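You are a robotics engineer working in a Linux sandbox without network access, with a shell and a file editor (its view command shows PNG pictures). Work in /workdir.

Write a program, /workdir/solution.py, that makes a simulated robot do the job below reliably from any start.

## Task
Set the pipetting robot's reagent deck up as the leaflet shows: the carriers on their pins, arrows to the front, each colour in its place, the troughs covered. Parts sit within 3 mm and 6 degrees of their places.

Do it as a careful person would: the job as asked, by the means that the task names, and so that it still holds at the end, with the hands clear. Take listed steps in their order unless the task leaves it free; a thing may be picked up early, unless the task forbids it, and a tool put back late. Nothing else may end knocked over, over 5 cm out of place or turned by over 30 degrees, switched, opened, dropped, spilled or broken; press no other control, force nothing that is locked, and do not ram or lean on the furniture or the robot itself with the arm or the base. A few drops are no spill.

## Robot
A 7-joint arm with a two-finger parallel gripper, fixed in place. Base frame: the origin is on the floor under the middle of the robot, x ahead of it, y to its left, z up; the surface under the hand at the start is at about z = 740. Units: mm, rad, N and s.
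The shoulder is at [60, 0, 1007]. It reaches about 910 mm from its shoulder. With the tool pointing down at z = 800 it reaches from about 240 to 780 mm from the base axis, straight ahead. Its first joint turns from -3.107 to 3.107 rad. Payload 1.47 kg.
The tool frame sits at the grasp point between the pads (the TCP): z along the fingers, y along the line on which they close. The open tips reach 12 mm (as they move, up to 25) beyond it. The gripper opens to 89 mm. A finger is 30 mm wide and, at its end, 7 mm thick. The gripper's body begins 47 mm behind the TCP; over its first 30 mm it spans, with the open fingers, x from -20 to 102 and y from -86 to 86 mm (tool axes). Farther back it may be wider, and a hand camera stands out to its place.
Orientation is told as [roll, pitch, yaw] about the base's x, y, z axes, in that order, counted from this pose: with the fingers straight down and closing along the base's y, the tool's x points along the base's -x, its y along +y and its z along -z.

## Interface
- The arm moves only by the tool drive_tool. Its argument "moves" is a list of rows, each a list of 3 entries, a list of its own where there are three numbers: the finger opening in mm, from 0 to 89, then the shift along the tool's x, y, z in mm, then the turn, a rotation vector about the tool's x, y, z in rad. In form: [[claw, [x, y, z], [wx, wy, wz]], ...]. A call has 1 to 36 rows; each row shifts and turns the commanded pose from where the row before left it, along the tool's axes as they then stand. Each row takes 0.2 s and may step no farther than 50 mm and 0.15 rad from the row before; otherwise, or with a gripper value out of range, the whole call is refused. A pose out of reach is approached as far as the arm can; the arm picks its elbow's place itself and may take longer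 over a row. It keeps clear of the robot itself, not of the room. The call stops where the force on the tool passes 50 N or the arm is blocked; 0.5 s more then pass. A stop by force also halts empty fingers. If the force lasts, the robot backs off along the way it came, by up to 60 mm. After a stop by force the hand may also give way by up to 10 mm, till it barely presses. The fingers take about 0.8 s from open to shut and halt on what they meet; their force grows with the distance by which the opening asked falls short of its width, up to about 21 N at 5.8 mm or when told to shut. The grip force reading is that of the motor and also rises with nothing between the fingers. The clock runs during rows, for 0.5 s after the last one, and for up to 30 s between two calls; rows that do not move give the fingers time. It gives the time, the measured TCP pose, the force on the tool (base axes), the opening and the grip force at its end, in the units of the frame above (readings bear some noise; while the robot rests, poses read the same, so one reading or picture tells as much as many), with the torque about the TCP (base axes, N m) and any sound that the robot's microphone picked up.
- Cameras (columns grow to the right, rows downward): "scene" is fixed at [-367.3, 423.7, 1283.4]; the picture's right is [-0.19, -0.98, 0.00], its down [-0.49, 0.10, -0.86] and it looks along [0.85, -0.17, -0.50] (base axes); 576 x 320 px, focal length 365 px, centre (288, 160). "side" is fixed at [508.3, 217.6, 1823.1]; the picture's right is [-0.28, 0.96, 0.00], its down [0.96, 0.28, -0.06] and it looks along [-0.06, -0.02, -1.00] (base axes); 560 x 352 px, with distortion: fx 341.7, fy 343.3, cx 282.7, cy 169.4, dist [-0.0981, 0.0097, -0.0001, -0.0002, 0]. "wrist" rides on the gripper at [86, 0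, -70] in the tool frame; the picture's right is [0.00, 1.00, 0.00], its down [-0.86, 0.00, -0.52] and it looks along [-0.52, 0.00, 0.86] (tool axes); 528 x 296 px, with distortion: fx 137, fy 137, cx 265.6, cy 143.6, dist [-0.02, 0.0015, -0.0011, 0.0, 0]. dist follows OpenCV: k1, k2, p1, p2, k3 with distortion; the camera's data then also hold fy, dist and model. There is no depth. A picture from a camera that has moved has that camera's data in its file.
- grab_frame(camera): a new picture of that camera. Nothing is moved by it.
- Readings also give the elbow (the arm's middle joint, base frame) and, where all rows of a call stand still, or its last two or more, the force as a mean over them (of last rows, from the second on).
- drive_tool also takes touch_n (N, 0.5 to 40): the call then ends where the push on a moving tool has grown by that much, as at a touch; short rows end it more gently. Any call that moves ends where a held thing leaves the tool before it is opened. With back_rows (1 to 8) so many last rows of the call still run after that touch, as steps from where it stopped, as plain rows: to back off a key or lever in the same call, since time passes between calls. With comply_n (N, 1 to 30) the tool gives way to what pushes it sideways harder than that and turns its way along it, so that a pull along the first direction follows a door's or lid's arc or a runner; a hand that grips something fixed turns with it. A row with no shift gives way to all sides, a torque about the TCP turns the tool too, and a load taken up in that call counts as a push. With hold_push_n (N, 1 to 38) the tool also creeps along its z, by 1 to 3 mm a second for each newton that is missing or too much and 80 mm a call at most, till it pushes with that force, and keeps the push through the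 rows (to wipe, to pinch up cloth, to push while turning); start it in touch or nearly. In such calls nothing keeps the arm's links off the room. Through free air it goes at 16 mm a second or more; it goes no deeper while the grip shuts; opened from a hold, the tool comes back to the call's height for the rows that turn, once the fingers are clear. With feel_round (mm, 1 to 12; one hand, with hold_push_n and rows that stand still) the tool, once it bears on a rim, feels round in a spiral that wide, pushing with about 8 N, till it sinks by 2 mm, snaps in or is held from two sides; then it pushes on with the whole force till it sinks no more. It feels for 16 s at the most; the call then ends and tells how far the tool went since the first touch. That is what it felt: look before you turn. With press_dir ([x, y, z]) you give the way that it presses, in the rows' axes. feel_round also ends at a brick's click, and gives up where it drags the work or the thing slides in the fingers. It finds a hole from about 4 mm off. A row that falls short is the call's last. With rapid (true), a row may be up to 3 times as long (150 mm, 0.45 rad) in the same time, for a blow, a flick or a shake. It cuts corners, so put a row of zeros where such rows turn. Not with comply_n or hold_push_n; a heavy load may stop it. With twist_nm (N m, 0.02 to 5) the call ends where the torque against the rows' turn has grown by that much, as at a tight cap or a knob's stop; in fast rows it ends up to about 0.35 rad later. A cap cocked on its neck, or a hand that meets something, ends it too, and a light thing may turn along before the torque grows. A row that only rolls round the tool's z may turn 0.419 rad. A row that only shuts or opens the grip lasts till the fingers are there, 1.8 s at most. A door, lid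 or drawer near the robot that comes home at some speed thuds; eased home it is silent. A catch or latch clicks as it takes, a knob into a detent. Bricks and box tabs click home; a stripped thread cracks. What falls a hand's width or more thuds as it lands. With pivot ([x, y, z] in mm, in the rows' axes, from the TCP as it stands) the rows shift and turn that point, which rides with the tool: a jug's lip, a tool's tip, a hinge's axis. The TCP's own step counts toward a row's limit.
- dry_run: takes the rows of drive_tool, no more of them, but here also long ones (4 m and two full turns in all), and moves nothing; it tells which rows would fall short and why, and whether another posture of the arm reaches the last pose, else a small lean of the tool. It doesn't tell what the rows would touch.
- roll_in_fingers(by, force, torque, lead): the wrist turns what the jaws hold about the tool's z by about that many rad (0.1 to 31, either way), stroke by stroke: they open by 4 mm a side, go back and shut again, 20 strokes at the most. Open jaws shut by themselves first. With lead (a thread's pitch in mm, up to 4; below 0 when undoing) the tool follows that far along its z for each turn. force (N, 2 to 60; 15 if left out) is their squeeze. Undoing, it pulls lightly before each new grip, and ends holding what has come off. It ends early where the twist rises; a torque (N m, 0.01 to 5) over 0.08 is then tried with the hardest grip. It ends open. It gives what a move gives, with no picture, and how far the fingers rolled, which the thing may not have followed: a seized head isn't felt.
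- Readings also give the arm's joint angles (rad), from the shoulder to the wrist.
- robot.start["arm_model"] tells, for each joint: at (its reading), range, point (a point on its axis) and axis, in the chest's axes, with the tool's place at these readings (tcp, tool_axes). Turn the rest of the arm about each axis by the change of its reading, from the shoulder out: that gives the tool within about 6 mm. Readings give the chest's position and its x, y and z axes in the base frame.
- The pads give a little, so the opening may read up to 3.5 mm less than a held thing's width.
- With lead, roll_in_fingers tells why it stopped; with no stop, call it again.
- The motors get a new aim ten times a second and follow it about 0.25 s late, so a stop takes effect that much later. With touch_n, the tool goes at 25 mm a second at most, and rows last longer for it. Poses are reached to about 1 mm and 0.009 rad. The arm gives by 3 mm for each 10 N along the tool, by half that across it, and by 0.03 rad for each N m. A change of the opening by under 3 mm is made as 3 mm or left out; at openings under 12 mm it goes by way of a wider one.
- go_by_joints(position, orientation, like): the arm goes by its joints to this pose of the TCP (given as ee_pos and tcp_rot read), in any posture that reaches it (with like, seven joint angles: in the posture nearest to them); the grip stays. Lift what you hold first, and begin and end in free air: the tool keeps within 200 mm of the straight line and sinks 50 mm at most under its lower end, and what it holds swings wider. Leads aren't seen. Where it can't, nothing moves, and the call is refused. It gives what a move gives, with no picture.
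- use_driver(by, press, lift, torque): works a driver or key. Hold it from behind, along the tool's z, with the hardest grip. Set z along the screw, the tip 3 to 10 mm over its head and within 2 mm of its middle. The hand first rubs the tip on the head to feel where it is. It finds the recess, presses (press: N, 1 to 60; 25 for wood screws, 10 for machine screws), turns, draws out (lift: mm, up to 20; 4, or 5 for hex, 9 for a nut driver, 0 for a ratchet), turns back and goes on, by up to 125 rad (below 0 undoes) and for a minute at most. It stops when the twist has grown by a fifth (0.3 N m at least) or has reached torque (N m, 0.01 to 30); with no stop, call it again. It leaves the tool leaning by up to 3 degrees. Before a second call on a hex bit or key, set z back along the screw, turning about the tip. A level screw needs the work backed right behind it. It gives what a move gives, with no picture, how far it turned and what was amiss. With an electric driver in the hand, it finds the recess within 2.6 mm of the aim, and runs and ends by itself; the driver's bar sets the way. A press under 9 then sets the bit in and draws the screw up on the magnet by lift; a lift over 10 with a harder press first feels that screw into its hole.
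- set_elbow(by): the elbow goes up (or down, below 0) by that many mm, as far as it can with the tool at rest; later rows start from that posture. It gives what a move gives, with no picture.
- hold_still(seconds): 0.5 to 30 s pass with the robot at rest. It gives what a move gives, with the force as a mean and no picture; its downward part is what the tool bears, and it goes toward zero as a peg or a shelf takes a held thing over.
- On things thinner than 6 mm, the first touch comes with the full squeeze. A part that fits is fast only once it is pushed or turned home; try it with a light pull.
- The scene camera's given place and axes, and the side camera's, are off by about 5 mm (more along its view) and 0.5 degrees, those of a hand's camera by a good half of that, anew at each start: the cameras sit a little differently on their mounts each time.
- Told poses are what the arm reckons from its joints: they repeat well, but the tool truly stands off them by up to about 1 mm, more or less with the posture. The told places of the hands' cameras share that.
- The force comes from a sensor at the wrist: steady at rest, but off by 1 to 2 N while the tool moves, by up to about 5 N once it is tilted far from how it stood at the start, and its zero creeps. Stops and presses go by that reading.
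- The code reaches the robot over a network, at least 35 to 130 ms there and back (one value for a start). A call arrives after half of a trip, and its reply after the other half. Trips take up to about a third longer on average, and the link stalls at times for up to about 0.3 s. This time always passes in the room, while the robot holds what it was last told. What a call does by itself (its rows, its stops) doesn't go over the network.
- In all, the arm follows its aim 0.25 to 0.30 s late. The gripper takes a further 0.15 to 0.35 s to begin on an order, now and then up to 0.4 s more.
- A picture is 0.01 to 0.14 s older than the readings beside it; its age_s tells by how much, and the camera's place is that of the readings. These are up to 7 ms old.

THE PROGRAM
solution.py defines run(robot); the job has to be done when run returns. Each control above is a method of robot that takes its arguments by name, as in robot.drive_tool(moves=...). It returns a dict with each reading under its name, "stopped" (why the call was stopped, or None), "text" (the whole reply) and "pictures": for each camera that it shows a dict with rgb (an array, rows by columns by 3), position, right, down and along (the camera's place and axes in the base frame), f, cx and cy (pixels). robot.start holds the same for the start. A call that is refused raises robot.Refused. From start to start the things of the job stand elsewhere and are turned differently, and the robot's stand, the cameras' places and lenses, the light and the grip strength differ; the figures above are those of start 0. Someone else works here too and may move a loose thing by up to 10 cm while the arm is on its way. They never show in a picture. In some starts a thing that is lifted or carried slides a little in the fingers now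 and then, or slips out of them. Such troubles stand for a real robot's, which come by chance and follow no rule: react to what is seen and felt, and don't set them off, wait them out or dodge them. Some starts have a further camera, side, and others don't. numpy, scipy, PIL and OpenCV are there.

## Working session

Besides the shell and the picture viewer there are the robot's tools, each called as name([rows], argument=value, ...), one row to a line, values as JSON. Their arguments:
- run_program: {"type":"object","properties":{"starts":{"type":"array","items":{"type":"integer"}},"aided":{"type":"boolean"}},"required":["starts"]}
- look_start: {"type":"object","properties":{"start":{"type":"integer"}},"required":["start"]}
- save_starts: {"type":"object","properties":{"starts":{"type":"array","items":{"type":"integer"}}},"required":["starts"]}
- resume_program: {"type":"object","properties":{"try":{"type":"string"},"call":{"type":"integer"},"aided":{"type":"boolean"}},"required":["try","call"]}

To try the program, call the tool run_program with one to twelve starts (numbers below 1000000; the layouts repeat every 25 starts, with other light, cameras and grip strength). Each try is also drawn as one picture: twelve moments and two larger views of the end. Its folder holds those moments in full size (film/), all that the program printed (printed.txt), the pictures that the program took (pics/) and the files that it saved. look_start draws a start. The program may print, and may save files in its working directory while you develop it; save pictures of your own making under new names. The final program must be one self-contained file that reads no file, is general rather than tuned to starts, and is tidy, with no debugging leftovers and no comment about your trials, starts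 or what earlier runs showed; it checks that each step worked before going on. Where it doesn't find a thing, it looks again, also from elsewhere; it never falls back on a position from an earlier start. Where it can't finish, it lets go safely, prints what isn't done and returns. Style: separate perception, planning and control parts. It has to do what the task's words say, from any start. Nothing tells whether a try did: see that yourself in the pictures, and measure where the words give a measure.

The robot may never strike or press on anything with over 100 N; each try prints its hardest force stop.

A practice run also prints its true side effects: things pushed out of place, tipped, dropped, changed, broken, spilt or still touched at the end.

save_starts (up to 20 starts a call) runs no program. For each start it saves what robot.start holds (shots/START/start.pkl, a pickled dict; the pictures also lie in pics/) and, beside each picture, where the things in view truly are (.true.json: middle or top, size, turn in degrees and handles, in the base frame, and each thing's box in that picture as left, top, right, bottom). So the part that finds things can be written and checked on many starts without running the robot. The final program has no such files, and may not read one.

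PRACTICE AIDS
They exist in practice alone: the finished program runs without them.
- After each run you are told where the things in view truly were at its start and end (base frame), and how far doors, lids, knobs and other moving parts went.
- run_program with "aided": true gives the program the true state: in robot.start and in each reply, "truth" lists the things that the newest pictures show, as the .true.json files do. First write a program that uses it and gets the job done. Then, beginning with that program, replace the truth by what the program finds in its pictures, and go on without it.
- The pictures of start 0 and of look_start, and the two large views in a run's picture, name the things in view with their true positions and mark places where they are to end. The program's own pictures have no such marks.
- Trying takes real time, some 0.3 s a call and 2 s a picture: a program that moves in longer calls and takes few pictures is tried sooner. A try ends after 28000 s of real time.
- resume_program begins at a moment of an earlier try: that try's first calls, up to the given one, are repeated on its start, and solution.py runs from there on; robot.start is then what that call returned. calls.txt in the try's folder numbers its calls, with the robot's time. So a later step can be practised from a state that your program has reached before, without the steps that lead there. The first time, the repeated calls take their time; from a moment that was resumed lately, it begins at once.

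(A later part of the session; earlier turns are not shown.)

run_program(starts=[122], aided=true)

```text
start 122: the program ran to its end; ended at 3439 s after 1482 calls; force stops 0; side effects: none; picture: runs/009_start122/film.png
truly, at the start (base frame, mm): deck plate middle [425.0, -70.0, 761.0], turned -90.0 degrees; trough carrier middle [425.0, 295.0, 758.0], turned -90.0 degrees; vial carrier middle [425.0, 217.0, 758.0], turned -90.0 degrees; tip carrier middle [425.0, 128.0, 758.0], turned -90.0 degrees; reagent trough middle [495.0, -245.0, 768.0], turned -90.0 degrees; trough lid middle [452.0, -466.0, 759.0], turned -179.0 degrees; reagent trough middle [503.0, -382.0, 768.0], turned -84.0 degrees; trough lid middle [379.0, -330.0, 759.0], turned -31.0 degrees; dye vial middle [323.0, -435.0, 777.0], turned 74.0 degrees; dye vial middle [251.0, -186.0, 769.0], turned -43.0 degrees; dye vial middle [283.0, -342.0, 777.0], turned -10.0 degrees; dye vial middle [252.0, -145.0, 769.0], turned 119.0 degrees; pipette tip rack middle [640.0, -368.0, 763.0], turned -148.0 degrees; used tip cup middle [531.0, -470.0, 775.0], turned 109.0 degrees; draining peg middle [311.0, -610.0, 793.0], turned -90.0 degrees; draining peg middle [359.0, -610.0, 793.0], turned -90.0 degrees
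truly, at the end (base frame, mm): deck plate middle [425.0, -70.0, 761.0], turned -90.0 degrees; trough carrier middle [426.0, 13.0, 773.0], turned -90.0 degrees; vial carrier middle [426.0, -69.0, 773.0], turned -90.0 degrees; tip carrier middle [426.0, -152.0, 773.0], turned -90.0 degrees; reagent trough middle [391.0, 13.0, 788.0], turned -90.0 degrees; trough lid middle [392.0, 13.0, 812.0], turned 90.0 degrees; reagent trough middle [461.0, 13.0, 788.0], turned -90.0 degrees; trough lid middle [461.0, 13.0, 812.0], turned 90.0 degrees; dye vial middle [415.0, 155.0, 757.0], turned 35.0 degrees; dye vial middle [405.0, -261.0, 757.0], turned -31.0 degrees; dye vial middle [444.0, -69.0, 797.0], turned 60.0 degrees; dye vial middle [480.0, -69.0, 797.0], turned 143.0 degrees; pipette tip rack middle [392.0, -152.0, 791.0], turned -90.0 degrees; used tip cup middle [466.0, -152.0, 795.0], turned 144.0 degrees; deck kit board middle [410.0, -70.0, 752.0], turned -90.0 degrees; deck leaflet middle [686.0, -85.0, 873.0], turned -93.0 degrees
k v[382] @[ 83. -31.  68.] ERR [ 1.8 -0.2 16.6] yaw -3 tilt 6/0 c0.52 e0.35 n55
  [1437] confirm yellow vial v[382] @[192. -20.  16.] ERR [-0.4 -0.9 -1.3] yaw 0 tilt 97/89 c0.70 e0.44 n56
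tip rack: the grip missed
  [1446] SHORT by [14.6  11.71  0.91] [ 0.08  0.02 -0.64] j [ 0.6   1.26 -1.77  2.12 -1.91 -1.65  3.06]
  [1446] find tip rack v[383] @[ 83. -29.  68.] ERR [ 3.1  0.1 16.7] yaw 0 tilt 0/0 c0.47 e0.41 n34
  [1446] confirm yellow vial v[383] @[192. -20.  16.] ERR [ 0.  -0.8 -1. ] yaw -0 tilt 97/89 c0.71 e0.43 n56
  [1446] miss tip rack [ 1.   4.5 17.3] tilt 0.000 yaw -3.138
  [1446] plan tip rack seat w44 lean 0.00->0.00 tw 0 grip [ 0.  0. 48.] cost 0.46
  [1450] confirm tip rack v[384] @[ 83. -31.  68.] ERR [ 2.   0.1 17.3] yaw -2 tilt 6/0 c0.48 e0.34 n56
  [1450] confirm yellow vial v[384] @[192. -20.  16.] ERR [-0.3 -0.9 -1.3] yaw 0 tilt 98/89 c0.69 e0.44 n56
tip rack: the grip missed
  [1460] find tip rack v[385, 386] @[ 83. -35.  68.] ERR [-2.8 -0.5 16.8] yaw 0 tilt 4/0 c0.56 e0.25 n57
  [1460] confirm yellow vial v[385] @[192. -20.  16.] ERR [-0.  -0.8 -1.1] yaw 0 tilt 97/89 c0.66 e0.44 n56
  [1460] miss tip rack [ 2.  -0.9 17.4] tilt 0.067 yaw -3.134
  [1460] plan tip rack seat w44 lean 0.07->0.00 tw 0 grip [ 0.  0. 48.] cost 0.46
  [1464] confirm tip rack v[387] @[ 81. -38.  70.] ERR [-4.9  1.1 18.5] yaw 0 tilt 0/0 c0.32 e0.31 n56
tip rack: things have moved
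  [1470] find tip rack v[388, 389] @[ 82. -36.  70.] ERR [-3.5 -0.1 19.1] yaw 2 tilt 10/0 c0.50 e0.27 n57
  [1470] confirm yellow vial v[388] @[192. -20.  16.] ERR [ 0.  -0.9 -1. ] yaw 0 tilt 97/89 c0.70 e0.40 n56
  [1470] miss tip rack [ 1.8  1.5 20. ] tilt 0.173 yaw 0.038
  [1470] plan tip rack seat w44 lean 0.17->0.00 tw 0 grip [ 0.  0. 48.] cost 0.48
  [1474] confirm tip rack v[390] @[ 81. -37.  71.] ERR [-4.5  1.3 20.1] yaw -0 tilt 9/0 c0.29 e0.39 n57
tip rack: things have moved
  [1477] SHORT by [ 5.12 25.48  1.34] [-0.01 -0.   -0.28] j [ 0.96  1.42 -1.9   2.19 -1.89 -1.65  3.06]
  [1481] miss used tip cup [0.6 1.8 0.1] tilt 0.000 yaw -0.000
  [1481] miss blue vial [-0.4  1.4  0.1] tilt 0.000 yaw 0.000
  [1481] confirm green vial v[391, 392] @[-0. 19. 57.] ERR [-0.1 -0.5  0.1] yaw -0 tilt 0/0 c0.64 e0.48 n46
  [1481] miss green vial [-0.4  1.4  0.2] tilt 0.000 yaw 0.000
  [1481] miss lid of the brown trough [-1.6  0.9 -1. ] tilt 0.000 yaw 0.006
Not in place: white trough, lid of the white trough, red vial, yellow vial, tip rack
calls 1482 pics 393 cpu 439 sim 3438.9 j3 -2.64 1.92
```

```bash
cd /workdir && head -150 runs/009_start122/printed.txt | cut -c1-220
```

```text
  [31] find tip carrier v14 @[-198.   -0.   18.] ERR [-0.7 -0.1 -0.3] yaw 0 tilt 0/0 c0.88 e0.60 n186
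  [31] find lid of the white trough v14 @[396.  27.  19.] ERR [-0.1  0.2  0.4] yaw -1 tilt 0/0 c0.65 e0.45 n111
  [31] find lid of the brown trough v14 @[260. -46.  20.] ERR [-0.2 -0.1  0.9] yaw -0 tilt 0/0 c0.62 e0.45 n110
  [31] find red vial v14 @[ 365. -102.   40.] ERR [-0.   0.   2.9] yaw -0 tilt 0/0 c0.49 e0.52 n62
  [31] find yellow vial v14 @[ 117. -174.   31.] ERR [ 0.  -0.5  2.1] yaw 0 tilt 0/0 c0.72 e0.50 n63
  [31] find green vial v14 @[ 272. -142.   38.] ERR [-0.1 -0.2  0.8] yaw 0 tilt 0/0 c0.57 e0.37 n59
  [31] find blue vial v14 @[  75. -173.   31.] ERR [-0.1  0.1  2.1] yaw -0 tilt 0/0 c0.64 e0.46 n63
  [31] find tip rack v14 @[298. 214.  23.] ERR [-0.9 -0.   0.3] yaw -0 tilt 0/0 c0.70 e0.48 n57
  [31] find trough carrier v14 @[-364.    0.   17.] ERR [-0.5 -1.1 -0.8] yaw 0 tilt 5/0 c0.84 e0.46 n186
  [31] find vial carrier v14 @[-287.   -0.   18.] ERR [-0.8 -0.1 -0.2] yaw 0 tilt 0/0 c0.85 e0.60 n163
  [31] find white trough v14 @[175.  70.  28.] ERR [-0.1  0.3 -0. ] yaw 0 tilt 0/0 c0.88 e0.56 n105
  [31] find brown trough v14 @[312.  78.  29.] ERR [0.2 0.3 1. ] yaw -1 tilt 0/0 c0.67 e0.54 n105
  [31] find used tip cup v14 @[400. 106.  36.] ERR [-0.1  0.5  0.6] yaw -0 tilt 0/0 c0.88 e0.53 n77
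  [35] find trough carrier v[15, 16] @[-365.    1.   17.] ERR [-0.2 -0.1 -0.8] yaw 0 tilt 0/0 c0.87 e0.59 n157
  [35] plan trough carrier seat w40 lean 0.00->0.00 tw 0 grip [ 0.  0. 26.] cost 0.28
  [39] confirm trough carrier v[17] @[-365.    0.   16.] ERR [55.3 22.8 -1.6] yaw 1 tilt 3/0 c0.28 e-0.09 n154
trough carrier: things have moved
  [45] find trough carrier v[18, 19] @[-342.  -55.   17.] ERR [ 0.2 -0.1 -0.9] yaw 0 tilt 0/0 c0.89 e0.55 n157
  [49] find trough carrier v[20, 21] @[-342.  -55.   17.] ERR [ 0.2  0.1 -0.7] yaw 0 tilt 0/0 c0.91 e0.56 n160
  [49] plan trough carrier seat w40 lean 0.00->0.00 tw 0 grip [ 0.  0. 29.] cost 0.80
  [49] plan trough carrier seat w40 lean 0.00->0.00 tw 0 grip [ 0.  0. 29.] cost 0.80
  [54] STOPPED drive_tool: stopped in row 17: the force on the tool changed by as much as was asked; the commanded pose now lies on the row's line, as far along as the tool got | f [0.4, 0.3, 0.5] w 50.1 j [0.436, 0.168,
trough carrier: the fingers met something
  [61] find trough carrier v[23, 24] @[-342.  -55.   17.] ERR [ 0.   0.2 -0.8] yaw 0 tilt 0/0 c0.84 e0.59 n160
  [61] plan trough carrier seat w40 lean 0.00->0.00 tw 0 grip [ 0.  0. 29.] cost 0.80
  [61] plan trough carrier seat w40 lean 0.00->0.00 tw 0 grip [ 0.  0. 29.] cost 0.80
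  [66] STOPPED drive_tool: stopped in row 17: the force on the tool changed by as much as was asked; the commanded pose now lies on the row's line, as far along as the tool got | f [0.2, 0.4, 0.5] w 50.1 j [0.471, 0.166,
trough carrier: the fingers met something
  [73] find trough carrier v[26, 27] @[-342.  -55.   17.] ERR [ 0.3  0.1 -0.8] yaw 0 tilt 0/0 c0.88 e0.58 n160
  [73] plan trough carrier seat w40 lean 0.00->0.00 tw 0 grip [ 0.  0. 29.] cost 0.80
  [73] plan trough carrier seat w40 lean 0.00->0.00 tw 0 grip [ 0.  0. 29.] cost 0.80
  [78] STOPPED drive_tool: stopped in row 17: the force on the tool changed by as much as was asked; the commanded pose now lies on the row's line, as far along as the tool got | f [-0.2, 0.8, 0.1] w 50.1 j [0.499, 0.166
trough carrier: the fingers met something
  [85] find trough carrier v[29, 30] @[-342.  -55.   17.] ERR [ 0.2  0.2 -0.7] yaw 0 tilt 0/0 c0.90 e0.58 n160
  [85] plan trough carrier seat w40 lean 0.00->0.00 tw 0 grip [ 0.  0. 29.] cost 0.80
  [85] plan trough carrier seat w40 lean 0.00->0.00 tw 0 grip [ 0.  0. 29.] cost 0.80
  [90] STOPPED drive_tool: stopped in row 17: the force on the tool changed by as much as was asked; the commanded pose now lies on the row's line, as far along as the tool got | f [-0.1, 0.0, 0.9] w 50.1 j [0.518, 0.162
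trough carrier: the fingers met something
  [97] find trough carrier v[32, 33] @[-342.  -55.   18.] ERR [ 0.5  0.1 -0.3] yaw 0 tilt 0/0 c0.93 e0.55 n160
  [97] plan trough carrier seat w40 lean 0.00->0.00 tw 0 grip [ 0.  0. 29.] cost 0.80
  [97] plan trough carrier seat w40 lean 0.00->0.00 tw 0 grip [ 0.  0. 29.] cost 0.80
  [102] STOPPED drive_tool: stopped in row 18: the force on the tool changed by as much as was asked; the commanded pose now lies on the row's line, as far along as the tool got | f [-0.1, 0.0, 0.7] w 50.1 j [0.578, 0.16
trough carrier: the fingers met something
  [109] find trough carrier v[35, 36] @[-342.  -55.   18.] ERR [ 0.4  0.1 -0.5] yaw 0 tilt 0/0 c0.93 e0.56 n160
  [109] plan trough carrier seat w40 lean 0.00->0.00 tw 0 grip [ 0.  0. 29.] cost 0.80
  [109] plan trough carrier seat w40 lean 0.00->0.00 tw 0 grip [ 0.  0. 29.] cost 0.80
  [114] STOPPED drive_tool: stopped in row 16: the force on the tool changed by as much as was asked; the commanded pose now lies on the row's line, as far along as the tool got | f [0.0, 0.0, 0.9] w 50.1 j [0.623, 0.159
trough carrier: the fingers met something
  [121] find trough carrier v[38, 39] @[-342.  -55.   17.] ERR [ 0.2  0.2 -0.9] yaw 0 tilt 0/0 c0.92 e0.55 n160
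  [121] plan trough carrier seat w40 lean 0.00->0.00 tw 0 grip [ 0.  0. 29.] cost 0.80
  [121] plan trough carrier seat w40 lean 0.00->0.00 tw 0 grip [ 0.  0. 29.] cost 0.80
  [126] STOPPED drive_tool: stopped in row 17: the force on the tool changed by as much as was asked; the commanded pose now lies on the row's line, as far along as the tool got | f [0.0, -0.4, 0.9] w 50.1 j [0.663, 0.15
trough carrier: the fingers met something
  [133] find trough carrier v[41, 42] @[-342.  -55.   17.] ERR [ 0.3  0.  -0.6] yaw 0 tilt 0/0 c0.92 e0.56 n160
  [133] plan trough carrier seat w40 lean 0.00->0.00 tw 0 grip [ 0.  0. 29.] cost 0.80
  [133] plan trough carrier seat w40 lean 0.00->0.00 tw 0 grip [ 0.  0. 29.] cost 0.80
  [138] STOPPED drive_tool: stopped in row 16: the force on the tool changed by as much as was asked; the commanded pose now lies on the row's line, as far along as the tool got | f [0.0, 0.1, 0.5] w 50.1 j [0.696, 0.157
trough carrier: the fingers met something
  [145] find vial carrier v[44, 45] @[-287.    1.   18.] ERR [-0.   0.3 -0.5] yaw 0 tilt 0/0 c0.95 e0.70 n134
  [145] plan vial carrier seat w34 lean 0.00->0.00 tw 0 grip [ 0.  0. 30.] cost 0.80
  [145] plan vial carrier seat w34 lean 0.00->0.00 tw 0 grip [ 0.  0. 30.] cost 0.80
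  [150] STOPPED drive_tool: stopped in row 16: the force on the tool changed by as much as was asked; the commanded pose now lies on the row's line, as far along as the tool got | f [0.1, 0.0, 0.6] w 43.9 j [0.634, 0.19,
vial carrier: the fingers met something
  [157] find vial carrier v[47, 48] @[-287.    1.   18.] ERR [-0.   0.1 -0.3] yaw 0 tilt 0/0 c0.83 e0.66 n162
  [157] plan vial carrier seat w34 lean 0.00->0.00 tw 0 grip [ 0.  0. 30.] cost 0.80
  [157] plan vial carrier seat w34 lean 0.00->0.00 tw 0 grip [ 0.  0. 30.] cost 0.80
  [162] STOPPED drive_tool: stopped in row 17: the force on the tool changed by as much as was asked; the commanded pose now lies on the row's line, as far along as the tool got | f [-0.1, -0.1, 0.6] w 43.6 j [0.668, 0.1
vial carrier: the fingers met something
  [169] find vial carrier v[50, 51] @[-287.    1.   18.] ERR [ 0.   0.1 -0.5] yaw 0 tilt 0/0 c0.96 e0.69 n134
  [169] plan vial carrier seat w34 lean 0.00->0.00 tw 0 grip [ 0.  0. 30.] cost 0.80
  [169] plan vial carrier seat w34 lean 0.00->0.00 tw 0 grip [ 0.  0. 30.] cost 0.80
  [174] STOPPED drive_tool: stopped in row 16: the force on the tool changed by as much as was asked; the commanded pose now lies on the row's line, as far along as the tool got | f [-0.2, 0.2, -0.4] w 43.9 j [0.67, 0.19
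vial carrier: the fingers met something
  [181] find vial carrier v[53, 54] @[-287.    1.   18.] ERR [ 0.   0.2 -0.4] yaw 0 tilt 0/0 c0.96 e0.70 n134
  [181] plan vial carrier seat w34 lean 0.00->0.00 tw 0 grip [ 0.  0. 30.] cost 0.80
  [181] plan vial carrier seat w34 lean 0.00->0.00 tw 0 grip [ 0.  0. 30.] cost 0.80
  [186] STOPPED drive_tool: stopped in row 17: the force on the tool changed by as much as was asked; the commanded pose now lies on the row's line, as far along as the tool got | f [0.0, 0.0, 0.4] w 43.6 j [0.744, 0.194
vial carrier: the fingers met something
  [193] find vial carrier v[56, 57] @[-287.    1.   18.] ERR [ 0.   0.3 -0.2] yaw 0 tilt 0/0 c0.95 e0.70 n134
  [193] plan vial carrier seat w34 lean 0.00->0.00 tw 0 grip [ 0.  0. 30.] cost 0.80
  [193] plan vial carrier seat w34 lean 0.00->0.00 tw 0 grip [ 0.  0. 30.] cost 0.80
  [198] STOPPED drive_tool: stopped in row 16: the force on the tool changed by as much as was asked; the commanded pose now lies on the row's line, as far along as the tool got | f [-0.4, 0.0, 0.6] w 43.9 j [0.81, 0.195
vial carrier: the fingers met something
  [205] find vial carrier v[59, 60] @[-287.    1.   18.] ERR [ 0.2  0.2 -0.4] yaw 0 tilt 0/0 c0.96 e0.69 n134
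  [205] plan vial carrier seat w34 lean 0.00->0.00 tw 0 grip [ 0.  0. 30.] cost 0.80
  [205] plan vial carrier seat w34 lean 0.00->0.00 tw 0 grip [ 0.  0. 30.] cost 0.80
  [210] STOPPED drive_tool: stopped in row 16: the force on the tool changed by as much as was asked; the commanded pose now lies on the row's line, as far along as the tool got | f [-0.4, 0.3, 0.7] w 43.9 j [0.881, 0.20
vial carrier: the fingers met something
  [217] find vial carrier v[62, 63] @[-287.    1.   18.] ERR [-0.1  0.2 -0.4] yaw 0 tilt 0/0 c0.95 e0.69 n134
  [217] plan vial carrier seat w34 lean 0.00->0.00 tw 0 grip [ 0.  0. 30.] cost 0.80
  [217] plan vial carrier seat w34 lean 0.00->0.00 tw 0 grip [ 0.  0. 30.] cost 0.80
  [222] STOPPED drive_tool: stopped in row 16: the force on the tool changed by as much as was asked; the commanded pose now lies on the row's line, as far along as the tool got | f [-0.3, 0.1, 0.4] w 43.9 j [0.944, 0.20
vial carrier: the fingers met something
  [229] find vial carrier v[65, 66] @[-287.    1.   18.] ERR [-0.2  0.3 -0.4] yaw 0 tilt 0/0 c0.95 e0.69 n134
  [229] plan vial carrier seat w34 lean 0.00->0.00 tw 0 grip [ 0.  0. 30.] cost 0.80
  [229] plan vial carrier seat w34 lean 0.00->0.00 tw 0 grip [ 0.  0. 30.] cost 0.80
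  [234] STOPPED drive_tool: stopped in row 16: the force on the tool changed by as much as was asked; the commanded pose now lies on the row's line, as far along as the tool got | f [-0.2, 0.1, 0.5] w 44.5 j [1.002, 0.20
vial carrier: the fingers met something
  [241] find vial carrier v[68, 69] @[-287.    1.   18.] ERR [ 0.1  0.3 -0.2] yaw 0 tilt 0/0 c0.95 e0.70 n134
  [241] plan vial carrier seat w34 lean 0.00->0.00 tw 0 grip [ 0.  0. 30.] cost 0.80
  [241] plan vial carrier seat w34 lean 0.00->0.00 tw 0 grip [ 0.  0. 30.] cost 0.80
  [246] STOPPED drive_tool: stopped in row 17: the force on the tool changed by as much as was asked; the commanded pose now lies on the row's line, as far along as the tool got | f [-0.1, 0.1, 0.1] w 43.9 j [1.052, 0.21
vial carrier: the fingers met something
  [253] find tip carrier v[71, 72] @[-198.    0.   18.] ERR [-0.1  0.3 -0.3] yaw 0 tilt 0/0 c0.92 e0.65 n189
  [253] plan tip carrier seat w56 lean 0.00->0.00 tw 0 grip [ 0.  0. 24.] cost 0.28
  [262] in hand tip carrier v[74] @[82. -1. 77.] ERR [-0.3 -0.3 -0.7] yaw 0 tilt 0/0 slid [-0.6 -0.2 -0.4] -0.006 [5.3 5.3 3.6 5.3 5.3 3. ] c0.69 e0.62 n132
  [264] STOPPED drive_tool: stopped in row 13: the force on the tool changed by as much as was asked; the commanded pose now lies on the row's line, as far along as the tool got | f [0.0, 0.4, 0.9] w 55.6 j [0.567, 0.185
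  [264] lowered short 0.4 f [0.0, 0.4, 0.9] stopped in row 13: the force on the tool changed by as much as was asked; the commanded pose now lies on the row's line, as far along as the tool got 
  [272] find tip carrier v[75, 76] @[82.  1. 32.] ERR [ 0.1  0.3 -0.8] yaw -0 tilt 0/0 c0.91 e0.66 n183
  [272] confirm lid of the brown trough v[75] @[261. -46.  18.] ERR [-0.  -0.5 -0.8] yaw 0 tilt 0/0 c0.53 e0.41 n65
  [272] confirm yellow vial v[75, 76] @[ 116. -174.   29.] ERR [-0.5 -0.1  0.3] yaw 0 tilt 0/0 c0.69 e0.47 n62
  [272] confirm blue vial v[75, 76] @[  74. -174.   30.] ERR [-1.3  0.7  0.7] yaw -0 tilt 0/0 c0.61 e0.42 n60
  [272] miss tip carrier [-0.2  0.6 -0.2] tilt 0.000 yaw -0.002
  [276] find used tip cup v[77, 78] @[400. 106.  35.] ERR [-0.4  0.4 -0.2] yaw -0 tilt 0/0 c0.85 e0.66 n72
  [276] confirm lid of the white trough v[77, 78] @[396.  26.  19.] ERR [-0.7  0.  -0.2] yaw -0 tilt 0/0 c0.76 e0.48 n88
  [276] confirm lid of the brown trough v[77, 78] @[260. -46.  19.] ERR [-0.5 -0.2  0.2] yaw -1 tilt 0/0 c0.59 e0.48 n103
  [276] confirm red vial v[77] @[ 364. -106.   37.] ERR [-4.   0.7 -0.3] yaw -0 tilt 0/0 c0.46 e0.31 n57
  [276] confirm tip rack v[78] @[298. 215.  22.] ERR [-0.2  0.6 -0.6] yaw -0 tilt 0/0 c0.73 e0.38 n50
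  [276] plan used tip cup seat w38 lean 0.00->0.00 tw 0 grip [ 0. -0. 51.] cost 0.39
  [280] confirm tip rack v[79] @[297. 215.  21.] ERR [-0.5  1.1 -1.6] yaw 1 tilt 0/0 c0.86 e0.47 n65
  [284] STOPPED drive_tool: stopped in row 6: the held thing left the tool; the commanded pose is now the measured one | f [0.2, 0.2, -0.7] w 0.0 j [-0.056, 0.733, -0.829, 1.504, 0.567, 1.157, -0.442]
used tip cup: it slipped out of the fingers
  [292] find used tip cup v[80, 81] @[372. 115.  35.] ERR [-0.6 -0.1 -0.3] yaw 0 tilt 0/0 c0.89 e0.54 n76
  [296] find used tip cup v[82, 83] @[372. 115.  35.] ERR [-0.6 -0.1 -0.3] yaw -0 tilt 0/0 c0.86 e0.59 n71
  [296] confirm lid of the white trough v[82, 83] @[396.  27.  19.] ERR [-0.4 -0.  -0.3] yaw -0 tilt 0/0 c0.71 e0.49 n87
  [296] confirm lid of the brown trough v[83] @[261. -46.  19.] ERR [-0.1 -0.7  0.4] yaw 0 tilt 0/0 c0.57 e0.41 n94
  [296] confirm red vial v[83] @[ 364. -105.   37.] ERR [-2.9  0.7  0.4] yaw -0 tilt 0/0 c0.67 e0.43 n47
  [296] confirm tip rack v[83] @[297. 216.  22.] ERR [ 0.3  0.8 -1.3] yaw -0 tilt 0/0 c0.80 e0.41 n50
  [296] plan used tip cup seat w38 lean 0.00->0.00 tw 0 grip [ 0. -0. 51.] cost 0.39
  [300] confirm lid of the white trough v[84] @[396.  27.  19.] ERR [-0.5 -0.1  0.1] yaw -1 tilt 0/0 c0.61 e0.33 n79
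  [300] confirm tip rack v[84] @[297. 215.  21.] ERR [-0.5  1.3 -2.1] yaw 1 tilt 0/0 c0.86 e0.44 n65
  [305] in hand used tip cup v[85] @[ 83.  41. 102.] ERR [ 0.2 -0.5  2.2] yaw -0 tilt 3/0 slid [ 1.1 -0.  -2. ] -0.045 [2.6 2.6 3.1 3.1 3.1 3.2] c0.89 e0.38 n67
  [307] STOPPED drive_tool: stopped in row 12: the force on the tool changed by as much as was asked; the commanded pose now lies on the row's line, as far along as the tool got | f [0.0, 0.5, 0.7] w 38.0 j [0.637, 0.18,
  [307] lowered short 2.4 f [0.0, 0.5, 0.7] stopped in row 12: the force on the tool changed by as much as was asked; the commanded pose now lies on the row's line, as far along as the tool got 
  [315] find used tip cup v[86, 87] @[82. 41. 55.] ERR [-0.4  0.3 -0.4] yaw 0 tilt 0/0 c0.78 e0.59 n61
  [315] confirm blue vial v[87] @[  74. -175.   28.] ERR [-2.6  0.9 -1.4] yaw 0 tilt 0/0 c0.63 e0.45 n62
  [315] miss used tip cup [-0.2  1.   0.1] tilt 0.000 yaw -0.260
  [319] find tip rack v[88, 89] @[298. 215.  22.] ERR [-0.8 -0.1 -0.8] yaw 0 tilt 0/0 c0.57 e0.50 n41
  [319] confirm lid of the white trough v[88] @[397.  26.  19.] ERR [-1.7 -0.9 -0.3] yaw 0 tilt 0/0 c0.56 e0.41 n93
  [319] plan tip rack seat w44 lean 0.00->0.00 tw 0 grip [-0. -6. 48.] cost 1.11
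  [319] plan tip rack seat w58 lean 0.26->0.26 tw 0 grip [-13.   0.  45.] cost 1.01
  [329] in hand tip rack v[91] @[ 81. -34.  96.] ERR [-0.3  1.2  0. ] yaw 0 tilt 0/0 slid [-0.8 -0.  -0.1] -0.007 [2.4 2.6 0.8 0.8 1.3 1.6] c0.84 e0.47 n31
  [331] lowered short 0.8 f [-0.7, 1.2, 3.3] None 
  [340] find tip rack v[92, 93] @[ 82. -33.  50.] ERR [ 0.  -0.1 -1.4] yaw 0 tilt 0/0 c0.74 e0.41 n49
  [340] confirm lid of the brown trough v[92] @[261. -46.  18.] ERR [-0.3 -0.9 -0.9] yaw 0 tilt 0/0 c0.50 e0.39 n81
  [340] confirm yellow vial v[92, 93] @[ 116. -175.   29.] ERR [-1.6 -0.2 -0.4] yaw -0 tilt 0/0 c0.72 e0.50 n59
  [340] confirm blue vial v[92, 93] @[  74. -174.   29.] ERR [-1.7  0.6 -0.5] yaw 0 tilt 0/0 c0.65 e0.47 n60
  [340] miss tip rack [ 0.2  1.5 -0.8] tilt 0.000 yaw -3.139
  [346] confirm tip rack v[94, 95, 96] @[ 83. -33.  50.] ERR [-0.4 -0.6 -1.1] yaw -0 tilt 0/0 c0.74 e0.40 n37
  [346] miss tip rack [ 0.7  1.  -0.6] tilt 0.000 yaw -0.002
```

View /workdir/runs/009_start122/film.png

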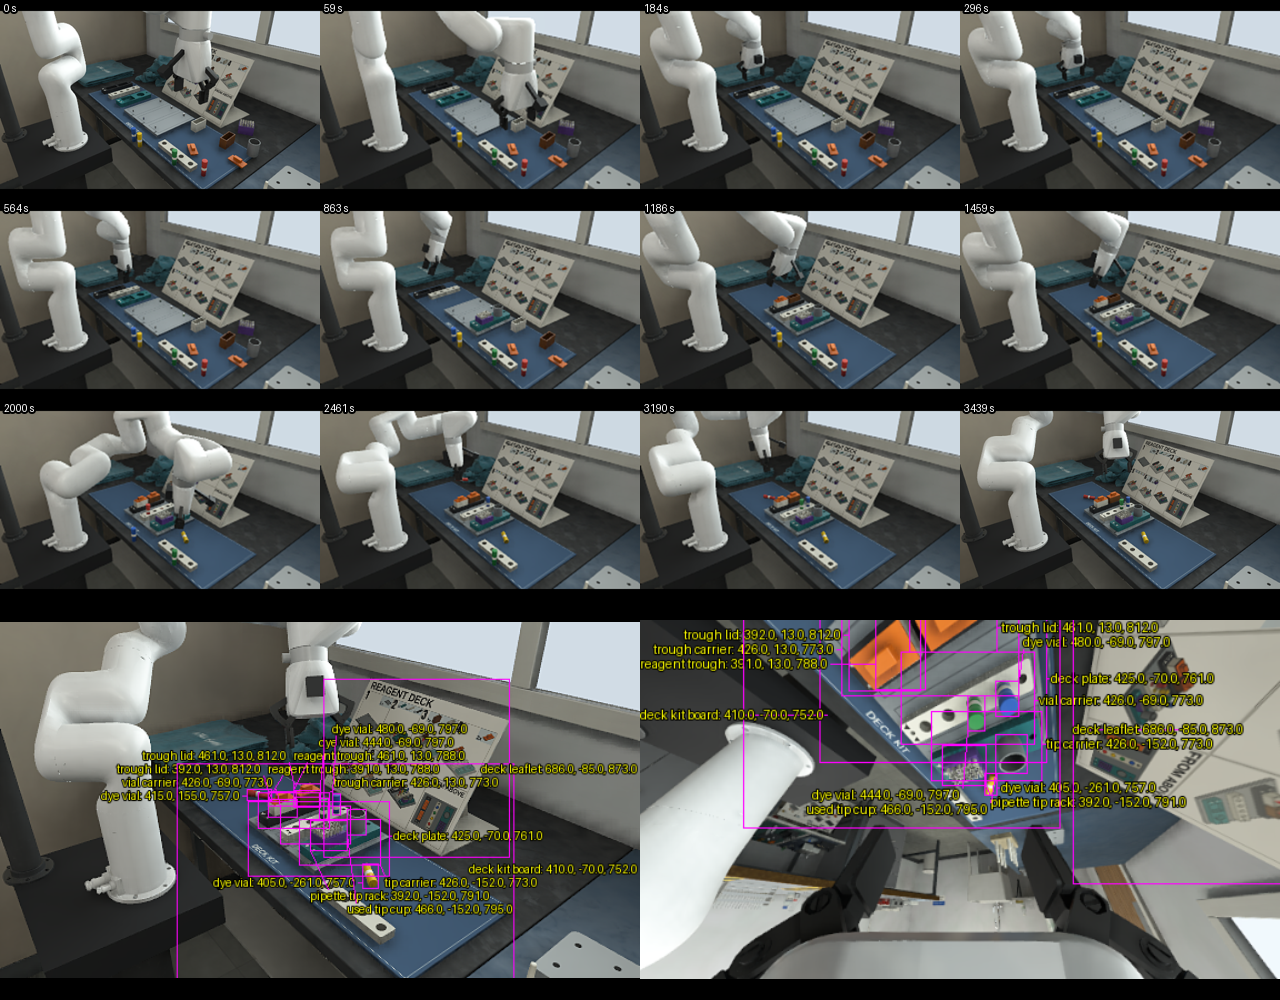

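```bash
cd /workdir && ls -ld --time-style=full-iso runs/00[789]*/log.pkl runs/00[789]*/film.png | awk '{print $7,$9}'; head -30 runs/009_start122/calls.txt | cut -c1-200; ls runs/009_start122; ls -l --time-style=full-iso runs/009_start122/pics | sed -n '2,4p;100,101p;400,401p' | awk '{print $7,$9}'; du -sh runs; df -h /workdir | tail -1
```

```text
00:00:00.000000000 runs/007_start101/film.png
09:52:28.856895013 runs/007_start101/log.pkl
00:00:00.000000000 runs/007_start105/film.png
09:52:27.080894938 runs/007_start105/log.pkl
00:00:00.000000000 runs/007_start117/film.png
09:52:29.820895053 runs/007_start117/log.pkl
00:00:00.000000000 runs/008_start100/film.png
09:54:31.936900204 runs/008_start100/log.pkl
00:00:00.000000000 runs/008_start102/film.png
09:55:21.048902276 runs/008_start102/log.pkl
00:00:00.000000000 runs/008_start104/film.png
09:54:56.104901223 runs/008_start104/log.pkl
00:00:00.000000000 runs/008_start106/film.png
09:54:36.804900409 runs/008_start106/log.pkl
00:00:00.000000000 runs/008_start107/film.png
09:55:24.276902412 runs/008_start107/log.pkl
00:00:00.000000000 runs/008_start109/film.png
09:55:19.316902203 runs/008_start109/log.pkl
00:00:00.000000000 runs/008_start111/film.png
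09:54:57.124901266 runs/008_start111/log.pkl
00:00:00.000000000 runs/008_start112/film.png
09:54:34.864900328 runs/008_start112/log.pkl
00:00:00.000000000 runs/008_start115/film.png
09:55:00.212901397 runs/008_start115/log.pkl
00:00:00.000000000 runs/008_start116/film.png
09:54:34.508900313 runs/008_start116/log.pkl
00:00:00.000000000 runs/008_start121/film.png
09:55:19.744902221 runs/008_start121/log.pkl
00:00:00.000000000 runs/008_start123/film.png
09:54:55.744901208 runs/008_start123/log.pkl
00:00:00.000000000 runs/009_start122/film.png
12:12:00.577248118 runs/009_start122/log.pkl
1 1.3 s drive_tool
2 4.6 s go_by_joints
3 4.8 s grab_frame
4 9.5 s drive_tool
5 9.6 s grab_frame
6 12.1 s drive_tool
7 12.2 s grab_frame
8 16.1 s drive_tool
9 16.3 s grab_frame
10 23.2 s drive_tool
11 23.3 s grab_frame
12 27.0 s drive_tool
13 27.1 s grab_frame
14 33.8 s drive_tool
15 33.9 s grab_frame
16 37.4 s drive_tool
17 37.5 s grab_frame
18 41.0 s drive_tool
19 41.2 s grab_frame
20 46.5 s drive_tool
21 46.6 s grab_frame
22 50.5 s drive_tool
23 50.6 s grab_frame
24 54.1 s drive_tool
25 54.3 s grab_frame
26 59.1 s drive_tool
27 59.3 s grab_frame
28 62.7 s drive_tool
29 62.9 s grab_frame
30 67.2 s drive_tool
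calls.txt
film
film.png
log.pkl
pics
printed.txt
solution.py
00:00:00.000000000 000_scene.json
00:00:00.000000000 000_scene.png
00:00:00.000000000 000_side.json
00:00:00.000000000 1057_wrist.json
00:00:00.000000000 1057_wrist.png
00:00:00.000000000 180_wrist.json
00:00:00.000000000 180_wrist.png
626M	runs
/dev/vda        252G  2.1G   80G   3% /
```

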